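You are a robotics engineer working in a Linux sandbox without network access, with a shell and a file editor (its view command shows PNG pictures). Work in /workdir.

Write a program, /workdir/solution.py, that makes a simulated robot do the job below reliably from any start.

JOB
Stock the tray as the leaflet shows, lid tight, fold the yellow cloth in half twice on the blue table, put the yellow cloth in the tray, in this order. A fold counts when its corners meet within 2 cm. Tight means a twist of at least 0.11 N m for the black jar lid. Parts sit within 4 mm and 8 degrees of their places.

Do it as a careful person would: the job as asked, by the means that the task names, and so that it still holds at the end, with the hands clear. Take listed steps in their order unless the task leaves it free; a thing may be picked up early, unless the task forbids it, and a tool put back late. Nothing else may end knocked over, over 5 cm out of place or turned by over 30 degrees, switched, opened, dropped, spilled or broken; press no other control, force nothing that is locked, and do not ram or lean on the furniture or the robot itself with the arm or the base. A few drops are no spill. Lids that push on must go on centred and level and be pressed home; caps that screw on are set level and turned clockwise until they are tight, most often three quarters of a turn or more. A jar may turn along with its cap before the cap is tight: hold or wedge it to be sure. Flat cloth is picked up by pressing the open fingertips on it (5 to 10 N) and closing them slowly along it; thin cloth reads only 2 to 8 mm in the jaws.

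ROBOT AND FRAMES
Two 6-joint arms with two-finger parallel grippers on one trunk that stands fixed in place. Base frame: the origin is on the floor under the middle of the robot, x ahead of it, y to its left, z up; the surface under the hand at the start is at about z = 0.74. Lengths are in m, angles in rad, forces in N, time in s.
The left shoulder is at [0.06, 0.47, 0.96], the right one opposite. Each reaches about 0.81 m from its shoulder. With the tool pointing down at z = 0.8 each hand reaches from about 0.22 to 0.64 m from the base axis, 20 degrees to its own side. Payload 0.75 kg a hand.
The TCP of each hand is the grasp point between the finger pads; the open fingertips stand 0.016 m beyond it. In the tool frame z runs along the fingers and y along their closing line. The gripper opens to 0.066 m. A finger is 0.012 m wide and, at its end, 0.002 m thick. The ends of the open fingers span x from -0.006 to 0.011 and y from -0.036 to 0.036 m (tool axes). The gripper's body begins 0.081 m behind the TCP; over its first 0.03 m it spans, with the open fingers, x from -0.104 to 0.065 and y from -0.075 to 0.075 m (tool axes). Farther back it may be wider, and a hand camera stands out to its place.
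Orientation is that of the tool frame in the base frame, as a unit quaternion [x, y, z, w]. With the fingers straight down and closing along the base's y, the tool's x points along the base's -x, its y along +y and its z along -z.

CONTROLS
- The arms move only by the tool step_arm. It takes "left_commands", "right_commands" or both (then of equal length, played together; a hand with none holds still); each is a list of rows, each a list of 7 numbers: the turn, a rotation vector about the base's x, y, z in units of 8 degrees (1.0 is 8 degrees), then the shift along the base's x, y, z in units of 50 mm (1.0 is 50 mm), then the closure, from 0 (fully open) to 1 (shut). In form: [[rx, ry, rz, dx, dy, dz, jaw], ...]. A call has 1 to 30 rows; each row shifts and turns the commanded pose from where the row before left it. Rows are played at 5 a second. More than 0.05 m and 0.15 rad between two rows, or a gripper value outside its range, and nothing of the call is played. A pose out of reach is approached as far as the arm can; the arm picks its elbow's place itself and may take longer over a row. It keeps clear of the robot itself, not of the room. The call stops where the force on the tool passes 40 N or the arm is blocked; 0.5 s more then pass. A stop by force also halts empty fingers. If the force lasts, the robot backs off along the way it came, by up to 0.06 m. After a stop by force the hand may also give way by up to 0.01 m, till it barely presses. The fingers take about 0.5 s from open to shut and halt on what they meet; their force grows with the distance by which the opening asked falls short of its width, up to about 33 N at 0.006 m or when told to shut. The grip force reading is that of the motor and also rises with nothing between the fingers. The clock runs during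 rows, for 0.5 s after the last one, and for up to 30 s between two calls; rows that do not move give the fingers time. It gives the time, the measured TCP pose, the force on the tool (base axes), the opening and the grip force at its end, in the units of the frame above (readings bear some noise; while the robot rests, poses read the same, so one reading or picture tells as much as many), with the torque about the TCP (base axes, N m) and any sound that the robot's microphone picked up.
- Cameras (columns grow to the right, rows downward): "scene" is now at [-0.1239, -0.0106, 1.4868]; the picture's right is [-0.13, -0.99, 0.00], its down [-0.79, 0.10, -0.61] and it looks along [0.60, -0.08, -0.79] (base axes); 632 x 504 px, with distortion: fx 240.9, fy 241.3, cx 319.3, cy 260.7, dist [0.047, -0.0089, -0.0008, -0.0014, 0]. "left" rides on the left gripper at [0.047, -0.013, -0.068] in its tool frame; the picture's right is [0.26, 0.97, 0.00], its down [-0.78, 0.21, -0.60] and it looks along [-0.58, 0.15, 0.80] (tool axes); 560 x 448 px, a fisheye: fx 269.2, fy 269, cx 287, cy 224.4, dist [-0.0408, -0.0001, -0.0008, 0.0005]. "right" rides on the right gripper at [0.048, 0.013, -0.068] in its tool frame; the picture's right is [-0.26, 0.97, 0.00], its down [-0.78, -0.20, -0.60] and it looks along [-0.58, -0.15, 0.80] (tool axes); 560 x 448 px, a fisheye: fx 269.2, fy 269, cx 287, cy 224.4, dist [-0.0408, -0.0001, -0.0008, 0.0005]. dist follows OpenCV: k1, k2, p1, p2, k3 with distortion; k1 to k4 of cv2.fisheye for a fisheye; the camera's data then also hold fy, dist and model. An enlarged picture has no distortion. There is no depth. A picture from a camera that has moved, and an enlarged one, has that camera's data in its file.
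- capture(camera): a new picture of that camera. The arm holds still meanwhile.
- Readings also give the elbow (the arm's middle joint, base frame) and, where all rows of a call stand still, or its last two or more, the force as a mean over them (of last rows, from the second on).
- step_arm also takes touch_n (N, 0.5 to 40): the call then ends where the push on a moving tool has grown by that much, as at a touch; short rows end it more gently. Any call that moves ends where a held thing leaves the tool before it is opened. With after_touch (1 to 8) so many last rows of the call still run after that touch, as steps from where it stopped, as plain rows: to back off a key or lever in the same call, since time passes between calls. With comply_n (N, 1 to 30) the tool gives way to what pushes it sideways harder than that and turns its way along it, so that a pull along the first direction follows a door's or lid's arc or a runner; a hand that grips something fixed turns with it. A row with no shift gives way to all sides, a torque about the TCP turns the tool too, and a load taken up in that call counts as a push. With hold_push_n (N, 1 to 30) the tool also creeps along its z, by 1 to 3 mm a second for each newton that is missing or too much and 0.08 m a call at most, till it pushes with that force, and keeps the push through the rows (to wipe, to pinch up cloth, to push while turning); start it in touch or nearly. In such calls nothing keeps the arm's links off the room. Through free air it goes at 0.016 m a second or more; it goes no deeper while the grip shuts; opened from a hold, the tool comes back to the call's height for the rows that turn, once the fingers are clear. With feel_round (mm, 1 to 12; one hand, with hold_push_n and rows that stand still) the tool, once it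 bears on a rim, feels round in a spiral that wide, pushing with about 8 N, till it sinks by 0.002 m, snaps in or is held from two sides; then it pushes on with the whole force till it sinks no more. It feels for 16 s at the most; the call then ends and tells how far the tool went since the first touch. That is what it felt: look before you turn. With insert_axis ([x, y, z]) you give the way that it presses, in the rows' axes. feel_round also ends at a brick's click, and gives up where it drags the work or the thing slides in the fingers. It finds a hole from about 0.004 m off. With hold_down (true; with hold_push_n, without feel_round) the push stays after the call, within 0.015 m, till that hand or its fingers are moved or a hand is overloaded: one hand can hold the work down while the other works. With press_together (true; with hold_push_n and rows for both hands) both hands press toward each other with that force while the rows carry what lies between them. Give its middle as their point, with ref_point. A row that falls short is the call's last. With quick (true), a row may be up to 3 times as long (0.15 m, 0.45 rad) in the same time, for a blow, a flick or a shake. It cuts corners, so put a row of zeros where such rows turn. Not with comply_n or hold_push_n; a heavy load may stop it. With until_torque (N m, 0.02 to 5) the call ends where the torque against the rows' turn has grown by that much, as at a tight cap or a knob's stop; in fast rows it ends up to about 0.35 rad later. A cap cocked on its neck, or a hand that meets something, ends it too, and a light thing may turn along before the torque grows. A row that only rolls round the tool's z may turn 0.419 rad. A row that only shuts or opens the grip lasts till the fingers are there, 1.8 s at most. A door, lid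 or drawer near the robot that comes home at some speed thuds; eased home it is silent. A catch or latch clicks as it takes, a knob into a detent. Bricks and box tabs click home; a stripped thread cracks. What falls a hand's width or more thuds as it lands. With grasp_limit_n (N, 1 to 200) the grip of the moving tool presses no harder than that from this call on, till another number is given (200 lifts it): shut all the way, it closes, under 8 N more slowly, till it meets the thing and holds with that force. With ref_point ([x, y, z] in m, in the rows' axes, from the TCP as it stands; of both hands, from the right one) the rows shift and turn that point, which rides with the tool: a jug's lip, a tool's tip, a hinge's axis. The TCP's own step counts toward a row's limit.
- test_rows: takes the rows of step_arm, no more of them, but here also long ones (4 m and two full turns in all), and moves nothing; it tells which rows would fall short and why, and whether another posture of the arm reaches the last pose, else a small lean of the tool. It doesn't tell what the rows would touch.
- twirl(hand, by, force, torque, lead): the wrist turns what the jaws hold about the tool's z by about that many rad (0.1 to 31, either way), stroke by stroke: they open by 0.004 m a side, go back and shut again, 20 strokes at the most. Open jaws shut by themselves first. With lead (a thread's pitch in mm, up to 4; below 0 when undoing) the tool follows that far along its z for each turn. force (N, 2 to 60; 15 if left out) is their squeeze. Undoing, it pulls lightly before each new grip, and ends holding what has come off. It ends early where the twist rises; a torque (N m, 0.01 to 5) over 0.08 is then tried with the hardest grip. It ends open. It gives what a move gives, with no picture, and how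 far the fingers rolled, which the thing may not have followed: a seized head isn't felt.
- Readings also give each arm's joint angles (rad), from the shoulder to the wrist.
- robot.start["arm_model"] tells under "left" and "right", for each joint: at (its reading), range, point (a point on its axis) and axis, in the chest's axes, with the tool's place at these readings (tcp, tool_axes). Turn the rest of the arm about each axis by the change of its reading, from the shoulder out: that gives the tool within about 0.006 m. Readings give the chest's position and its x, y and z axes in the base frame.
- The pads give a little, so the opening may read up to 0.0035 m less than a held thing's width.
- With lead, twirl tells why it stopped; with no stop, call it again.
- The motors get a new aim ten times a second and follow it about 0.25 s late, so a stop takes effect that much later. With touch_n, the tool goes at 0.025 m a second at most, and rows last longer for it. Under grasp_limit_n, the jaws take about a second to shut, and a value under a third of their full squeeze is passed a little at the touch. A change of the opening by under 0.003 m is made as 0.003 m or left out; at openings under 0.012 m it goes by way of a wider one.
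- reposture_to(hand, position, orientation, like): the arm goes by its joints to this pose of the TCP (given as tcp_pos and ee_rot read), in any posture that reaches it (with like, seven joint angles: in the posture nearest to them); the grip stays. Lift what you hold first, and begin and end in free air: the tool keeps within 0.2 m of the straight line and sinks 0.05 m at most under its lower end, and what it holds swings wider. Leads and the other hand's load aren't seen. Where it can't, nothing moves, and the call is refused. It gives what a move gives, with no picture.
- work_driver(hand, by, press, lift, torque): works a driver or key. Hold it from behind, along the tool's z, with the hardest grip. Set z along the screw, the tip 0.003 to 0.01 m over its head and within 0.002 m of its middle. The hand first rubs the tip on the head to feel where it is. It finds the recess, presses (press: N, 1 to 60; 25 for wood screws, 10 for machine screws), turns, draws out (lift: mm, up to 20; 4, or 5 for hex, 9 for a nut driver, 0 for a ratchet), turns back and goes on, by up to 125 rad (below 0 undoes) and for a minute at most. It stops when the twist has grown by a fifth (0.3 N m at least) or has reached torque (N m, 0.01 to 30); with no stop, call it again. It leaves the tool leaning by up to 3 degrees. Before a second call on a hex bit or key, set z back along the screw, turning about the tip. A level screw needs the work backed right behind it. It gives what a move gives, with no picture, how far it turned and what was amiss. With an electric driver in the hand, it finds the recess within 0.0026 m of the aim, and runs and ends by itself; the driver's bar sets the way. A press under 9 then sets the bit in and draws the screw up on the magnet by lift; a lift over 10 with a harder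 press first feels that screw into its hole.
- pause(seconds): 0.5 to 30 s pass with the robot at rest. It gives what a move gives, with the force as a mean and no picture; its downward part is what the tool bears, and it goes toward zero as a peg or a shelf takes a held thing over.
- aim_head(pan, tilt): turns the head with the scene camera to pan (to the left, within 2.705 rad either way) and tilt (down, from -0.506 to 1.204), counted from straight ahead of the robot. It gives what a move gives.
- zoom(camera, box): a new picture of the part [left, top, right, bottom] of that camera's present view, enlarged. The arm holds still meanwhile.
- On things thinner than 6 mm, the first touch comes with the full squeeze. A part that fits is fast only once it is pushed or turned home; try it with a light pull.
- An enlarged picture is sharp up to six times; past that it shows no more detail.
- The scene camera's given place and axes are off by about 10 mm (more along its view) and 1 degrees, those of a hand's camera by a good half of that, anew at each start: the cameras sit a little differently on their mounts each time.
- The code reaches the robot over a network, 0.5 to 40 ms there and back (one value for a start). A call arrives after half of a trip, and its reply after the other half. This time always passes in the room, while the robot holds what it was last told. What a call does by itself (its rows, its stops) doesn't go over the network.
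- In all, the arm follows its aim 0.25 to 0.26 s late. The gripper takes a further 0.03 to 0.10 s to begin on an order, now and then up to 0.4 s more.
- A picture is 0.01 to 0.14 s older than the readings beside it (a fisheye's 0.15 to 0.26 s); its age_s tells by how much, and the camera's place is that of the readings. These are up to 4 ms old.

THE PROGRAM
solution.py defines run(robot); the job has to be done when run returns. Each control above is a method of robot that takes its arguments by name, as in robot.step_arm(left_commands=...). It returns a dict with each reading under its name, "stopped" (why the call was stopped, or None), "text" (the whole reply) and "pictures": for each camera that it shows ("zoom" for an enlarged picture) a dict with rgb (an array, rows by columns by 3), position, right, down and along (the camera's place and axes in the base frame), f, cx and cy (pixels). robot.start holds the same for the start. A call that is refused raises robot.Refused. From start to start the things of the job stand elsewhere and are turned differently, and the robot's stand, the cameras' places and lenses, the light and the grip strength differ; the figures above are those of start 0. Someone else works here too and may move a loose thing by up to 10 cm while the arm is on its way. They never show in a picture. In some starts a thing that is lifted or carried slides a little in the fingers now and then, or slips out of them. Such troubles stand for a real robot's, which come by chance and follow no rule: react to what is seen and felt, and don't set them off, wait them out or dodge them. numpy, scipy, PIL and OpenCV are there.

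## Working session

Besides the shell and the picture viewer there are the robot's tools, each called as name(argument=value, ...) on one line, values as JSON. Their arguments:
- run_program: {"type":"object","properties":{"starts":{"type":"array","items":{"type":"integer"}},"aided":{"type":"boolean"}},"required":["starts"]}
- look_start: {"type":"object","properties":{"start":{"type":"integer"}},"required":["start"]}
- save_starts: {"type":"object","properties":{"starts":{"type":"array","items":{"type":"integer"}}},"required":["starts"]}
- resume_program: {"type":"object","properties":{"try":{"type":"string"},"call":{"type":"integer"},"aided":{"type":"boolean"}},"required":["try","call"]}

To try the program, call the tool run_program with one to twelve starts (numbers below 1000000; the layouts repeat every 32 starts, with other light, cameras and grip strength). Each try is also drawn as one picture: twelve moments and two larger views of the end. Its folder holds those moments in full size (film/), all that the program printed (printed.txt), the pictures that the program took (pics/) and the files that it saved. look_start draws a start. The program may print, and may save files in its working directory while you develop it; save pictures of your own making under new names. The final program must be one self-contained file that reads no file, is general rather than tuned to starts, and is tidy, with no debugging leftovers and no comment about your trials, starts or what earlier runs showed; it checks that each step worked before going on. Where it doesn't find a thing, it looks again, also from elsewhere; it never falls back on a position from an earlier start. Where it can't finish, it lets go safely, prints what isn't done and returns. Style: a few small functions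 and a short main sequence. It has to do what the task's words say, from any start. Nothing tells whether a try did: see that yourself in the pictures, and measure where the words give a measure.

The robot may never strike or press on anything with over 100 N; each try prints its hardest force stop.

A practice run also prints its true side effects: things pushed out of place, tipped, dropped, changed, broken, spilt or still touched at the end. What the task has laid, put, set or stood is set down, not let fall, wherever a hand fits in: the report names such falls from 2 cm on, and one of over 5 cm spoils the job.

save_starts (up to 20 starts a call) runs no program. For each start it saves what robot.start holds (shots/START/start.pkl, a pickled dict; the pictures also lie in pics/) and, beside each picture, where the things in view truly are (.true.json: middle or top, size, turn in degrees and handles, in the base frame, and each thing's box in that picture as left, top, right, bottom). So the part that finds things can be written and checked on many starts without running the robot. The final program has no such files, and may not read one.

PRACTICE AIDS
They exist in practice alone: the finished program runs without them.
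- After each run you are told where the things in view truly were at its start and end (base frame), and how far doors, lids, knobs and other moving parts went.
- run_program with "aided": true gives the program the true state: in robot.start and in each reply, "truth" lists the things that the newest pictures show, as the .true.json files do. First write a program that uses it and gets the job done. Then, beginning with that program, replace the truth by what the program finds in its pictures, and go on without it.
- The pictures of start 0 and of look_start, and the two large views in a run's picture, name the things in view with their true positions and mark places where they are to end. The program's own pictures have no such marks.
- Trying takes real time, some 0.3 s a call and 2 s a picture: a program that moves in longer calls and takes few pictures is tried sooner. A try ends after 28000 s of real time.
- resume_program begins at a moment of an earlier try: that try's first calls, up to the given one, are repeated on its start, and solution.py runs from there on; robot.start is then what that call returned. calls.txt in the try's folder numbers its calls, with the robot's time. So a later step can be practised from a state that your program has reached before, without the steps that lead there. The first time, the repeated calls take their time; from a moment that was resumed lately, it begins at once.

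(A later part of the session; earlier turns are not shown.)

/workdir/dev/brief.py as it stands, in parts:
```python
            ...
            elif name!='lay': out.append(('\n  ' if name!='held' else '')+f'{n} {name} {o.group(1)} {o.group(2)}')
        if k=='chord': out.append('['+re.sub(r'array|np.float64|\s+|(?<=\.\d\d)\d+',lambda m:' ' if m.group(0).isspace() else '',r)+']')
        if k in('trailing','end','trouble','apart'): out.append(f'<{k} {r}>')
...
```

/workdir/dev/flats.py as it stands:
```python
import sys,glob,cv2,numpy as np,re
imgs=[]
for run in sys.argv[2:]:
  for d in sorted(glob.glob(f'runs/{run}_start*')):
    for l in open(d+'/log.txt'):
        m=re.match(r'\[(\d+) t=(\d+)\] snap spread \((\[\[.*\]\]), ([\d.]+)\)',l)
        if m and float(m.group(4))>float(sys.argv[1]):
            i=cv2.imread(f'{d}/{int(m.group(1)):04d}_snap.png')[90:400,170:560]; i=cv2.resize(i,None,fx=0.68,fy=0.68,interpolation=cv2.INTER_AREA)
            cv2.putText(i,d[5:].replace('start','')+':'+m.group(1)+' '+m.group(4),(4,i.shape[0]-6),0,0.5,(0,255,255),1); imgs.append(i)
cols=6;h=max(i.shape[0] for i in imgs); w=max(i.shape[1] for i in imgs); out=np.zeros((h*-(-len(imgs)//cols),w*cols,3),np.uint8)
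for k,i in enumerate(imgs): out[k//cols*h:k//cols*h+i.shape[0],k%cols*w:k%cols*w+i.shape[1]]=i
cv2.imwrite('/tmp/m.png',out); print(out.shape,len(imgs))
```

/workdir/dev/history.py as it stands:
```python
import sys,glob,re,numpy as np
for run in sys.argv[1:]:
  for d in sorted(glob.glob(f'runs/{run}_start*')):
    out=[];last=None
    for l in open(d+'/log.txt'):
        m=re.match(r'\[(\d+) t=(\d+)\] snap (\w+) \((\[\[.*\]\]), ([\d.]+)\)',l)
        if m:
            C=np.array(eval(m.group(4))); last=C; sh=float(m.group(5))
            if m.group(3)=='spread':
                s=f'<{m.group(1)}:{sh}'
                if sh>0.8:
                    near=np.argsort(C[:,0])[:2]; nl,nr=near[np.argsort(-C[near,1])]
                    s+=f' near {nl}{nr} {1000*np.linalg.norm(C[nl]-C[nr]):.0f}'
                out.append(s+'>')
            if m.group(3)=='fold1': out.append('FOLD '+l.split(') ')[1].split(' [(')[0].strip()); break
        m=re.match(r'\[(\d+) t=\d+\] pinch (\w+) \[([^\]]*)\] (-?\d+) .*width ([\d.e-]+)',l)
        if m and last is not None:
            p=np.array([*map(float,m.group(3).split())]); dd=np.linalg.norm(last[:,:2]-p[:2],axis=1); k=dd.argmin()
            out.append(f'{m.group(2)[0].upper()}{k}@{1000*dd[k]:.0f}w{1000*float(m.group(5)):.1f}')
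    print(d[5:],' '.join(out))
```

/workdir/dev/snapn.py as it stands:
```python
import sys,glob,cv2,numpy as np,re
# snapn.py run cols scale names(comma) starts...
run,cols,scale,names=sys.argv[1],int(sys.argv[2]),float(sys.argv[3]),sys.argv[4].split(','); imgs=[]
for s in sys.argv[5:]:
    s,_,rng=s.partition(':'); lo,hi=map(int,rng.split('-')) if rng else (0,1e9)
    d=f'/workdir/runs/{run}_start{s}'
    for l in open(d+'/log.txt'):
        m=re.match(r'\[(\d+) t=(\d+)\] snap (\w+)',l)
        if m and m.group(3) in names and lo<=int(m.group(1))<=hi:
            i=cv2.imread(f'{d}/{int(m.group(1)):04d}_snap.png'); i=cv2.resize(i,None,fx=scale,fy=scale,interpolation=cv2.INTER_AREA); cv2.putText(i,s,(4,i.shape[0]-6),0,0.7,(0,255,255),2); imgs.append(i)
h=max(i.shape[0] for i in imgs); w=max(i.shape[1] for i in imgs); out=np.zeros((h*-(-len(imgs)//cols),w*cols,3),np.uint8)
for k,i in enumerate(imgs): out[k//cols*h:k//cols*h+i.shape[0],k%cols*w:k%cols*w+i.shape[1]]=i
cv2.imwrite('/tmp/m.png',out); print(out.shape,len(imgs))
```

```bash
cd /workdir; python3 dev/history.py 025 | cut -c1-420; python3 dev/snapn.py 025 9 0.28 spread 0 1 2 3 4 5
```

```text
025_start0 <76:0.29> L1@9w1.6 <94:0.34> R3@69w3.6 <113:0.52> R2@11w2.0 <131:0.74> L1@25w2.2 R0@80w7.9 <160:0.73> R0@95w0.0 <179:0.73> R0@94w2.0 <198:0.74> L2@10w1.6 R3@16w1.7 <228:0.83 near 10 314> L0@10w2.1 <247:0.35> R2@76w3.0
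025_start1 <77:0.28> L3@12w2.3 <94:0.43> R1@92w2.6 <113:0.65> L0@6w2.6 R1@4w1.7 <142:0.87 near 32 310> L3@13w2.3 R2@6w2.0 <172:0.84 near 01 311> <175:0.85 near 01 311> L0@9w2.0 R1@7w1.7 <203:0.88 near 32 309> <206:0.88 near 32 309> <225:0.81 near 32 305> L3@12w2.3 R2@8w1.7 <253:0.83 near 01 309> L1@10w2.0
025_start18 <78:0.29> L1@16w2.6 <95:0.44> L3@85w2.2 <115:0.25> L2@30w2.4 <134:0.31> L3@7w1.5 <154:0.37> R1@89w7.7 <172:0.62> R0@12w2.2 <191:0.93 near 21 313> <194:0.93 near 21 313> <195:0.93 near 21 313> L2@15w2.4 R1@15w1.5 <223:0.8> L3@16w1.8 R0@12w1.8 <253:0.85 near 21 313> <256:0.86 near 21 313>
025_start2 <76:0.28> L1@13w2.0 <93:0.46> R3@66w2.3 <112:0.59> L1@26w2.7 R2@10w2.0 <143:0.7> L1@48w2.7 R0@61w3.9 <174:0.71> L2@12w2.0 <194:0.36> L0@69w1.2 <213:0.32> R1@8w3.5 <232:0.54> R1@19w1.6 <250:0.55> R2@91w2.3
025_start22 <75:0.3> L1@13w2.2 <93:0.38> R3@71w1.9 <112:0.57> L1@41w2.8 R2@11w2.2 <145:0.75> L0@11w2.2 R3@12w1.9 <175:0.92 near 12 314> <178:0.97 near 12 313> L0@146w7.7 R3@155w2.2 FOLD [25, 312, 16, 305, 314, 303] []
025_start3 <80:0.29> L1@27w2.0 <97:0.36> R3@71w3.9 <117:0.48> R2@15w2.5 <136:0.69> L3@7w0.0 L0@73w7.2 <177:0.33> L2@12w2.5 <196:0.34> R0@88w8.1 <214:0.57> L1@16w2.3 R0@14w2.1 <244:0.75> L2@16w2.9 R3@18w2.6
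025_start4 <77:0.31> L1@7w2.2 <95:0.42> R3@59w3.0 <114:0.58> R2@11w2.0 <133:0.8> L1@34w2.8 R0@40w0.0 <165:0.8> L1@27w2.6 R0@47w1.8 <195:0.76> R0@61w1.9 <216:0.76> L2@7w2.5 R3@4w2.2 <246:0.87 near 10 300> <249:0.87 near 10 300>
025_start5 <77:0.26> L3@11w2.7 <95:0.36> L1@59w2.7 <115:0.32> R3@54w2.7 <133:0.48> L1@20w2.0 R0@13w2.3 <163:0.92 near 23 304> <166:0.96 near 23 304> <186:0.9 near 23 286> L2@10w2.3 R3@13w8.2 <213:0.85 near 10 314> L1@15w2.0 R0@15w2.3 <243:0.85 near 23 308> L2@16w2.3 R3@16w2.0
025_start6 <80:0.31> L3@8w2.3 <97:0.33> R0@89w2.4 <116:0.71> R2@48w0.0 <137:0.71> L3@40w2.1 R0@8w1.5 <166:0.85 near 21 314> L3@28w2.0 R2@9w2.0 <201:0.76> L3@40w2.0 R0@13w8.9 <231:0.83 near 21 314> R2@7w3.0 <250:0.77> L0@11w8.0
025_start7 <79:0.26> L3@12w2.0 <96:0.27> R0@73w3.6 <116:0.73> L3@66w0.0 R2@11w1.8 <149:0.75> L2@15w3.0 <167:0.38> R3@39w1.9 <185:0.53> R1@11w1.8 <204:0.82 near 30 265> L0@11w3.2 R1@17w2.4 <236:0.94 near 32 314> L3@16w1.9 R2@19w1.6
025_start8 <76:0.3> L1@4w2.0 <94:0.48> R3@93w2.3 <114:0.47> L3@15w1.8 <132:0.36> R1@18w2.7 <151:0.46> R2@10w1.8 <170:0.87 near 01 247> L0@4w2.2 R1@35w2.7 <199:0.78> L3@7w2.5 <219:0.38> L1@117w2.3 <238:0.26> L3@47w3.8 <257:0.27> L1@8w6.8
025_start9 <78:0.32> L1@13w2.5 <96:0.52> R3@87w2.0 <114:0.45> L2@10w2.0 R3@10w0.0 <145:0.43> L2@18w2.0 <162:0.28> L0@37w2.5 <182:0.32> R2@28w6.5 <202:0.36> R2@25w2.0 <221:0.37> R2@3w2.5 <239:0.38> L3@80w2.5
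(846, 1593, 3) 54
```

View /tmp/m.png

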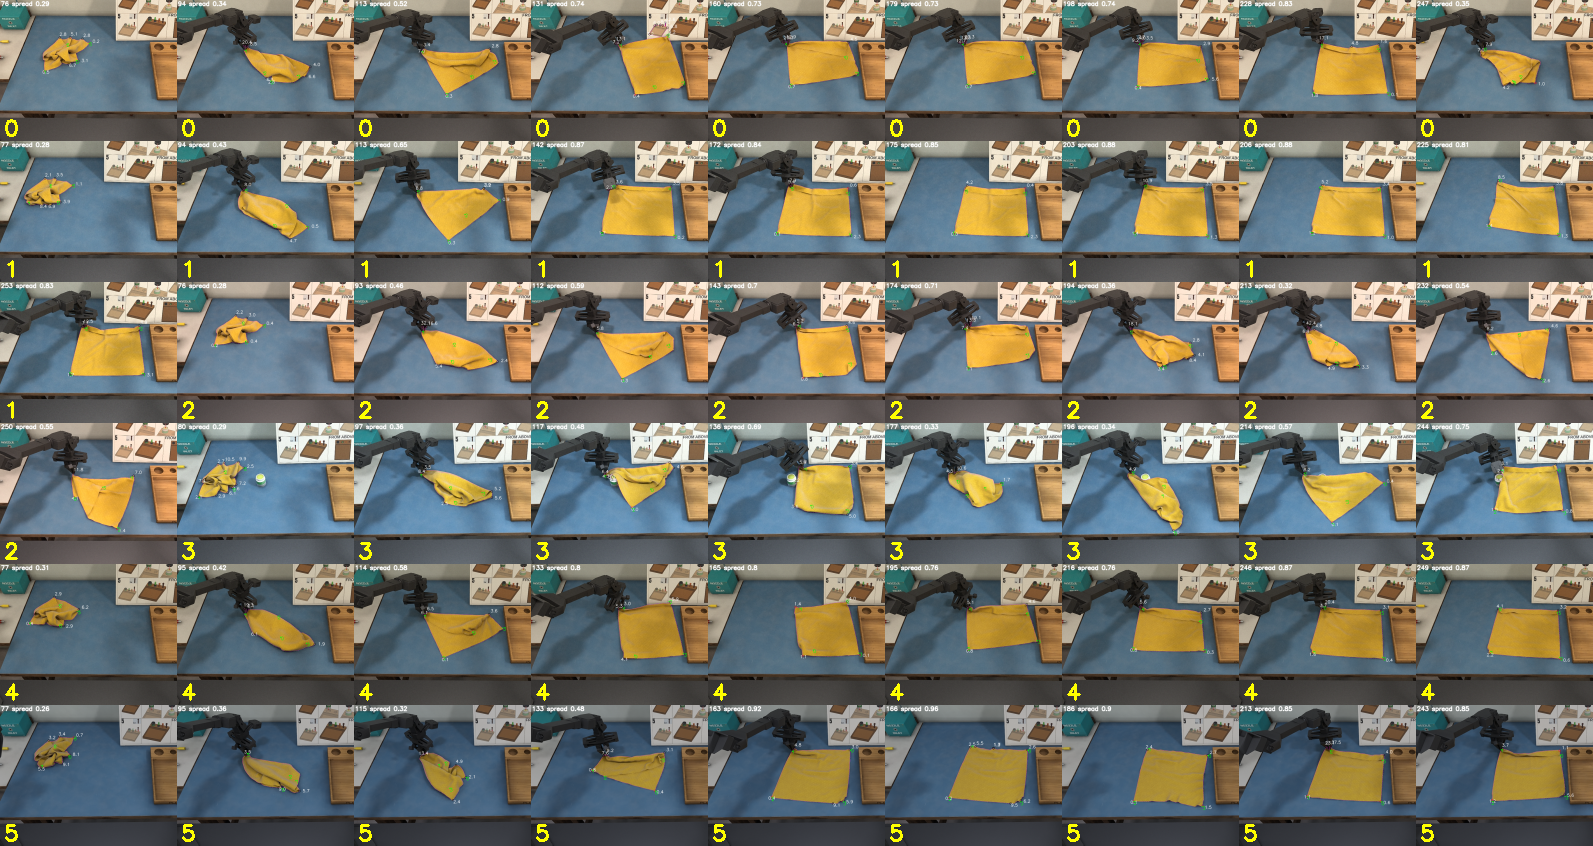

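```bash
cd /workdir && python3 dev/flats.py 0.82 025; grep -h "step\|pinch " runs/025_start1/log.txt | cut -c1-130 | sed -n 7,24p
```

```text
(1055, 1590, 3) 25
[136 t=202] pinch right [ 0.5199 -0.1324  0.742 ] -44 [-0.03  0.03 -1.  ] width 0.0017  tips [ 0.5019 -0.1144  0.743 ] truth ([[0.
[142 t=217] step 0.88 [0.252 0.321 0.292 0.309] [1.7 2.7 3.5 0.2]
[164 t=245] pinch left [0.3444 0.196  0.742 ] 73 [-0.01 -0.04 -1.  ] width 0.0023  tips [0.342  0.1656 0.7468] truth ([[0.578, 0.1
[166 t=246] pinch right [ 0.3243 -0.1154  0.742 ] -93 [ 0.    0.04 -1.  ] width 0.002  tips [ 0.3274 -0.0927  0.7439] truth ([[0.5
[172 t=261] step 0.86 [0.3   0.297 0.275 0.312] [0.1 7.9 0.6 2.3]
[175 t=267] step 0.85 [0.284 0.297 0.275 0.311] [0.  4.2 0.4 2.3]
[195 t=289] pinch left [0.3383 0.2014 0.742 ] 83 [-0.   -0.04 -1.  ] width 0.002  tips [0.3355 0.1749 0.7452] truth ([[0.33, 0.181
[197 t=290] pinch right [ 0.3276 -0.1132  0.742 ] -84 [-0.    0.04 -1.  ] width 0.0017  tips [ 0.3295 -0.0869  0.7452] truth ([[0.
[203 t=305] step 0.88 [0.299 0.308 0.288 0.308] [1.4 9.  3.5 1.3]
[206 t=311] step 0.87 [0.285 0.302 0.289 0.307] [1.2 5.2 3.4 1. ]
[225 t=341] step 0.8 [0.284 0.293 0.286 0.305] [1.4 8.5 3.8 1.3]
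[245 t=364] pinch left [0.3786 0.1912 0.742 ] 68 [-0.01 -0.04 -1.  ] width 0.0023  tips [0.3678 0.165  0.7428] truth ([[0.632, 0.1
[247 t=365] pinch right [ 0.331  -0.1123  0.742 ] -90 [ 0.    0.04 -1.  ] width 0.0017  tips [ 0.3341 -0.0848  0.7448] truth ([[0.
[253 t=380] step 0.86 [0.296 0.292 0.289 0.31 ] [1.7 3.7 4.9 3.1]
[269 t=401] pinch left [ 0.3262 -0.1053  0.742 ] 170 [-0.02 -0.34 -0.94] width 0.002  tips [ 0.3471 -0.1236  0.7428] truth ([[0.32
```

View /tmp/m.png

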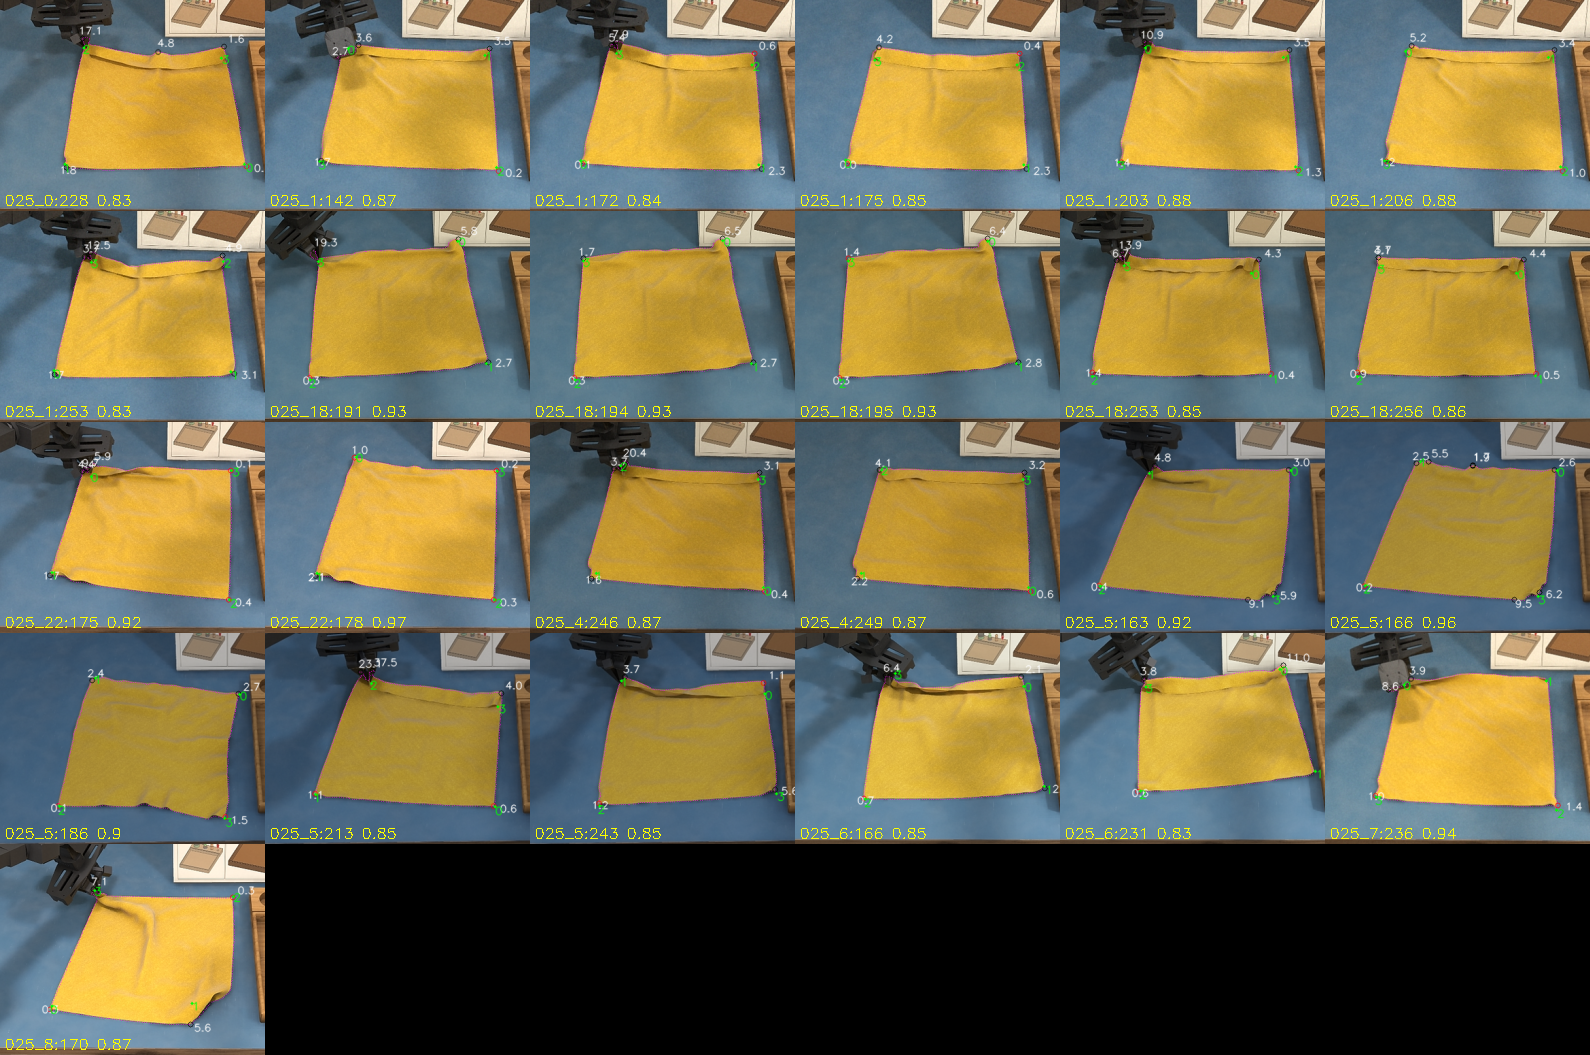

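```bash
cd /workdir && python3 dev/snapn.py 025 4 0.62 spread,gathered,hang,fold1,fold2,end 22:176-300; grep -v "\] move\|\] press" runs/025_start22/log.txt | sed -n '/^\[178/,$p' | sed -E 's/([0-9]\.[0-9]{3})[0-9]+/\1/g; s/np.float64//g; s/array//g' | cut -c1-235
```

```text
(624, 1568, 3) 8
[178 t=260] snap spread ([[0.694, 0.167, 0.757], [0.395, 0.208, 0.753], [0.35, -0.102, 0.741], [0.663, -0.129, 0.748]], 0.97) [302, 313, 314, 298, 437, 431] []
[178 t=260] step 0.97 [0.313 0.304 0.322 0.314] [2.1 1.  0.2 0.3]
[178 t=260] fold 1 (([0.553, 0.195 , 0.742 ]), ([ 0.51 , -0.117,  0.742])) -8 [(3.7), (2.3)]
[181 t=266] spot left [0.548 0.155 0.742 ] [-1. -2.  0.] 1.5
[189 t=276] spot right [ 0.514 -0.087  0.742 ] [ 1. -1.  0.] 1.4
[195 t=289] sweep left 0.007 moved [ 1.8 -1.3 -0.1] off [ 1.6 -0.5  0.6] [ 2.7 -2.4 10. ]
[195 t=289] sweep right 0.006 moved [ 1.3  2.9 -0. ] off [1.1 1.6 0.2] [4.  2.8 9.4]
[198 t=291] pinch left [0.548 0.155 0.742 ] 0 [ 0.  0. -1.] width 0.007  tips [0.548  0.153 0.741] truth ([[0.681, 0.17, 0.756], [0.412, 0.203, 0.753], [0.373, -0.107, 0.741], [0.643, -0.134, 0.748]], 0.87)
[200 t=292] pinch right [ 0.514 -0.087  0.742 ] 0 [ 0.02  0.17 -0.98] width 0.002  tips [ 0.514 -0.079  0.742] truth ([[0.681, 0.17, 0.756], [0.412, 0.203, 0.753], [0.373, -0.107, 0.741], [0.643, -0.134, 0.748]], 0.87)
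[201 t=292] snap gathered ([[0.681, 0.17, 0.756], [0.412, 0.203, 0.753], [0.373, -0.107, 0.741], [0.643, -0.134, 0.748]], 0.87) [271, 313, 271, 306, 415, 409] [('left', ([0.548, 0.153, 0.742]), 0.007), ('right', ([ 0.515, -0.08 ,  0.74
[203 t=298] snap hang ([[0.625, -0.1, 0.791], [0.621, -0.042, 0.773], [0.322, -0.046, 0.764], [0.325, -0.082, 0.768]], 0.09) [61, 299, 36, 301, 309, 299] [('left', ([ 0.593, -0.059,  0.908]), 0.002), ('right', ([ 0.353, -0.062,  0.905]
[209 t=312] snap fold1 ([[0.631, -0.006, 0.766], [0.63, -0.009, 0.741], [0.318, -0.008, 0.744], [0.327, -0.02, 0.749]], 0.49) [25, 312, 16, 305, 314, 303] []
[209 t=312] end 0.489 [0.32  0.145 0.325 0.152] [[0.324, 0.134], [0.644, 0.141], [0.655, -0.004], [0.33, -0.018]]
[209 t=312] fold 2 (([0.483, 0.139 , 0.744 ]), ([ 0.492, -0.015 ,  0.744 ])) 3 [(4.7), (6.6)]
[212 t=319] spot left [0.484 0.124  0.744 ] [-1. -2.  0.] 1.0
[219 t=329] spot right [0.491 0.004  0.744 ] [-1. -1.  0.] 2.0
[225 t=337] sweep left 0.009 moved [ 1.5 -2.7  0.2] off [ 2.6 -1.3 -0.4] [-2.7  2.3  2.2]
[225 t=337] sweep right 0.009 moved [2.1 4.  0. ] off [ 0.9  2.6 -0.5] [-7.5 -5.8  2.2]
[230 t=345] sweep left 0.003 moved [ 1.  -0.8  0. ] off [ 0.   0.3 -0.6] [-0.2  0.9 10.1]
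[233 t=347] pinch left [0.484 0.124  0.744 ] 0 [ 0.01 -0.26 -0.97] width 0.003 again tips [0.482 0.118  0.744] truth ([[0.614, 0.017, 0.766], [0.618, 0.015, 0.741], [0.342, 0.024, 0.743], [0.349, 0.013, 0.75]], 0.38)
[235 t=347] pinch right [0.491 0.004  0.744 ] 0 [-0.03  0.45 -0.89] width 0.003  tips [0.492 0.013 0.753] truth ([[0.614, 0.017, 0.766], [0.618, 0.015, 0.741], [0.342, 0.024, 0.743], [0.349, 0.013, 0.75]], 0.38)
[236 t=347] snap gathered ([[0.614, 0.017, 0.766], [0.618, 0.015, 0.741], [0.342, 0.024, 0.743], [0.349, 0.013, 0.75]], 0.38) [25, 276, 15, 266, 273, 269] [('left', ([0.482, 0.118, 0.744]), 0.003), ('right', ([0.493, 0.013, 0.754]), 0.
[238 t=352] snap hang ([[0.324, -0.098, 0.795], [0.292, -0.093, 0.783], [0.279, -0.055, 0.764], [0.274, -0.067, 0.772]], 0.07) [35, 44, 15, 63, 70, 33] [('left', ([0.301, 0.027, 0.909]), 0.003), ('right', ([ 0.305, -0.084,  0.913]), 0.
[244 t=365] snap fold2 ([[0.371, -0.104, 0.741], [0.361, -0.085, 0.76], [0.332, -0.057, 0.745], [0.338, -0.066, 0.753]], 0.28) [29, 43, 13, 52, 61, 31] []
[244 t=365] end 0.277 [0.157 0.153 0.186 0.141] [[0.379, 0.078], [0.532, 0.041], [0.509, -0.11], [0.331, -0.055]]
[247 t=371] spot right [ 0.518 -0.033  0.748 ] [-1.  6.  0.] 1.1
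[253 t=378] sweep right 0.003 moved [-10.2   1.7  -1.7] off [-1.1 -1.9  0.3] [13.6  6.4 10. ]
[256 t=380] pinch right [ 0.518 -0.033  0.748 ] -9 [-0.06  0.48 -0.87] width 0.003  tips [ 0.477 -0.018  0.745] truth ([[0.357, -0.098, 0.741], [0.348, -0.078, 0.759], [0.319, -0.049, 0.745], [0.329, -0.06, 0.753]], 0.26)
[261 t=397] snap end ([[0.362, -0.198, 0.747], [0.375, -0.19, 0.763], [0.399, -0.17, 0.766], [0.39, -0.182, 0.763]], 0.28) [22, 31, 15, 36, 50, 17] []
```

View /tmp/m.png

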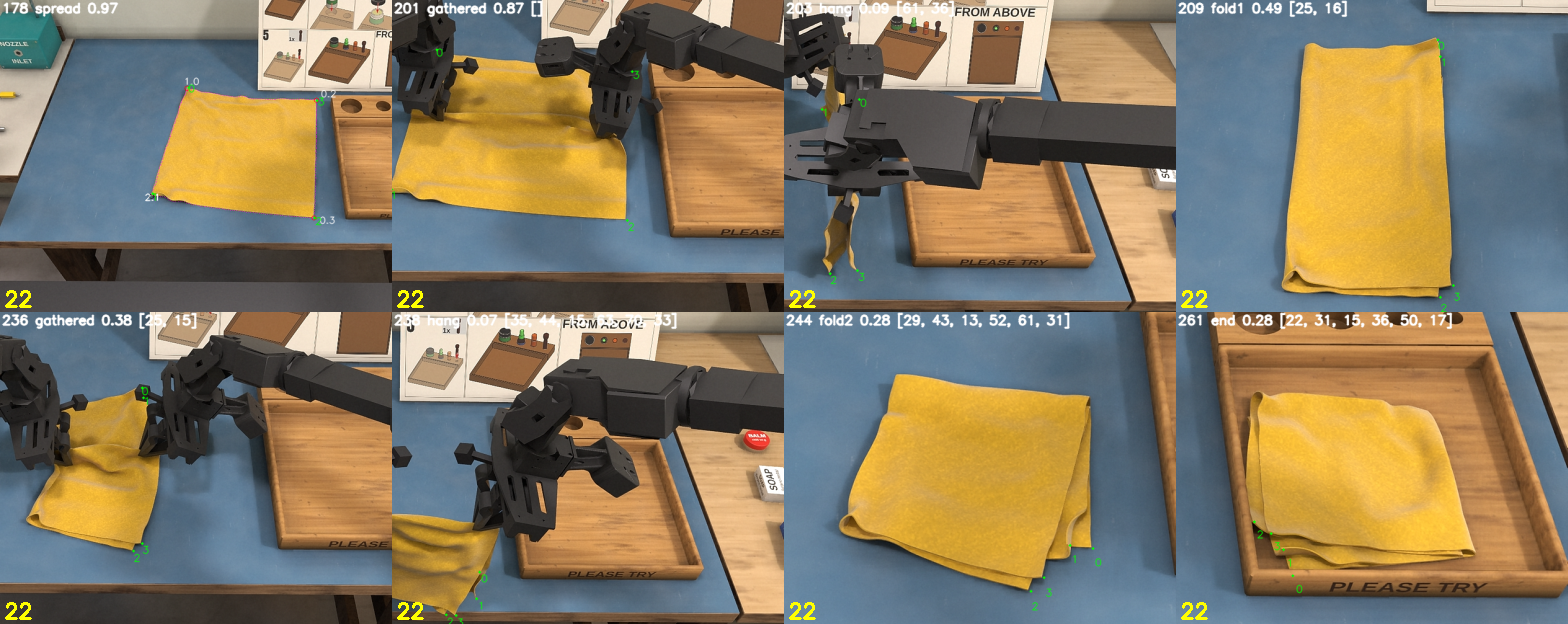

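```bash
cd /workdir && wc -l src/*.py && cat src/80_cloth.py
```

```text
   93 src/10_geometry.py
  138 src/20_view.py
  241 src/30_arm.py
   80 src/40_tray.py
  147 src/50_parts.py
  205 src/60_bench.py
  214 src/70_stock.py
   98 src/80_cloth.py
  313 src/85_handling.py
 1529 total
# ---------------------------------------------------------------- seeing the cloth

SIDE, THICK = 0.32, 0.002  # of the square cloth
INSET = 0.011  # how far from a corner its edge is pinched

Spot = namedtuple("Spot", "at out layers rim")  # a place, the way out over the rim (or zeros), and the rim round it
Tip = namedtuple("Tip", "at sides doubt")  # the doubt is under 1.5 for a true corner lying flat


class Outline:
    """The cloth's outline on the table in one picture."""

    def __init__(self, bench, view, centre=(0.53, 0.1), radius=0.46, layers=1):
        grid = plane_grid(np.subtract(centre[:2], radius), np.add(centre[:2], radius), 0.001, TABLE + THICK * layers)
        pixels = view.project(grid)
        rgb = sample(view.smooth, pixels)
        yellow = (rgb[..., 0] + rgb[..., 1] - 2 * rgb[..., 2]) / (rgb.sum(-1) + 15) > 0.17
        shown = view.contains(pixels) & bench.on_table(grid, 0.002) & ~bench.tray.covers(grid - (0.012, 0, 0), 0.014)
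        yellow = cv2.morphologyEx(np.uint8(yellow & shown & (rgb.sum(-1) > 75)), cv2.MORPH_OPEN, np.ones((2, 2)), anchor=(0, 0))
        rims = cv2.findContours(largest(yellow > 0), cv2.RETR_EXTERNAL, cv2.CHAIN_APPROX_NONE)[0]
        if not rims or len(rims[0]) < 100:
            raise Trouble("the cloth was not found")
        j, i = rims[0][:, 0].T
        self.share, self.centre = cv2.contourArea(rims[0]) / 1e6 / SIDE ** 2, grid[i, j].mean(0)
        free = cv2.erode(np.uint8(shown), np.ones((5, 5)), borderValue=0)[i, j] & ~view.hidden(grid[i, j])
        along = np.cumsum(np.r_[0, length(np.diff(cv2.blur(grid[i, j], (1, 5)), axis=0))])
        even = np.searchsorted(along, np.arange(0, along[-1], 0.001))
        self.points, self.free, self.view, self.layers = grid[i, j][even], free[even] > 0, view, layers
        yaw = wrapped(4 * cv2.minAreaRect(np.float32(self.points[:, :2]))[2]) / 4
        # the outermost places: near left, far left, far right, near right
        self.corners = np.array([self.points[(self.points @ towards(yaw + turn)).argmax()] for turn in (135, 45, -45, -135)])
        self.sides = length(self.corners - np.roll(self.corners, -1, 0))

    def tips(self):
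        """The outline's pointed places."""
        points = self.points
        before, after = np.roll(points, 12, 0) - points, np.roll(points, -12, 0) - points
        sharp = (unit(before) * unit(after)).sum(1)
        peaks = sharp == np.max([np.roll(sharp, k) for k in range(-10, 11)], 0)
        for k in np.flatnonzero(peaks & (sharp > -0.7) & (np.cross(before, after)[:, 2] < 0)):
            arms = [(k + way * np.arange(4, 24)) % len(points) for way in (1, -1)]
            if self.free[np.concatenate(arms)].all():
                middles = np.array([points[arm].mean(0) for arm in arms])
                sides = unit([np.linspace(-1, 1, len(arm)) @ (points[arm] - points[k]) for arm in arms])
                bent = max(np.cross(points[arm] - middle, side)[:, 2].std() for arm, middle, side in zip(arms, middles, sides))
                meet = middles[0] + sides[0] * np.linalg.lstsq(sides.T * [1, -1], middles[1] - middles[0], rcond=None)[0][0]
                blunt, angle = length(points - meet).min(), np.degrees(np.arccos(np.clip(sides[0] @ sides[1], -1, 1)))
                at = meet if blunt < 0.003 else points[k]
                doubt = max(blunt + 2 * bent - 0.003, 0) / 0.002 + abs(angle - 90) / 10 + self.creases(at, sides)
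                yield Tip(at, sides, doubt)

    def creases(self, at, sides):
        """How strongly shadows of folds or other layers show just inside a tip."""
        patch = at + plane_grid((0.004, 0.004), (0.036, 0.036), 0.001, 0)[..., :2] @ sides
        shade = np.log(blur(sample(self.view.rgb, self.view.project(patch))[..., :2].sum(-1), 1.5) + 1)
        return np.clip((np.percentile(np.hypot(*np.gradient(shade)), 95) - 0.01) / 0.015, 0, 2.5)

    def doubts(self):
        """The doubt that each of the four outermost places is a true corner lying flat."""
        tips = list(self.tips())
        return np.array([min([tip.doubt for tip in tips if length(tip.at - corner) < 0.008] + [9]) for corner in self.corners])

    def spot(self, at, out, around=0.045):
        return Spot(at, out, self.layers, self.points[length(self.points - at) < around][::round(around / 0.015)])

    def middle(self, side):
        """The middle of the left (0), far (1), right (2) or near (3) side."""
        halfway, across = ((self.corners[side + k - 4] + self.corners[side + k - 3]) / 2 for k in (0, 2))
        return halfway + unit(across - halfway) * ((self.points[length(self.points - halfway).argmin()] - halfway) @ unit(across - halfway))

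    def spots(self, tip):
        """The two places beside a tip where the fingers can close along one of its sides."""
        wide = max(abs(np.cross(*tip.sides)[2]), 0.6)
        return [self.spot(tip.at + INSET / wide * edge, -side) for edge, side in (tip.sides, tip.sides[::-1])]

    def beside(self, tip, far):
        """The two places on the rim this far from a tip."""
        k = length(self.points - tip.at).argmin()
        runs = [self.points[(k + round(way * far * 1000) + np.array([-15, 0, 15])) % len(self.points)] for way in (1, -1)]
        return [self.spot(at, unit(np.cross(after - before, UP))) for before, at, after in runs]

    def bulge(self, start, end):
        """How far the rim keeps from the straight line between two of its places."""
        return cKDTree(self.points).query(np.linspace(start, end, 12)[2:-2])[0].max()

    def shift_of(self, spot):
        """How far the rim round a spot has to be shifted to lie on this outline, and how well it then does."""
        shifts = plane_grid((-0.03, -0.03), (0.03, 0.03), 0.001, 0).reshape(-1, 3)
        rim = spot.rim[self.view.contains(self.view.project(spot.rim))]
        misses = np.minimum(cKDTree(self.points).query(rim + shifts[:, None])[0], 0.006).mean(1)
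        best = (misses + 0.02 * length(shifts)).argmin()
        return shifts[best], misses[best]


def see_cloth(bench, layers=1):
    return Outline(bench, bench.look(bench.spot(0.2, 0.3), 0.33), layers=layers)
```

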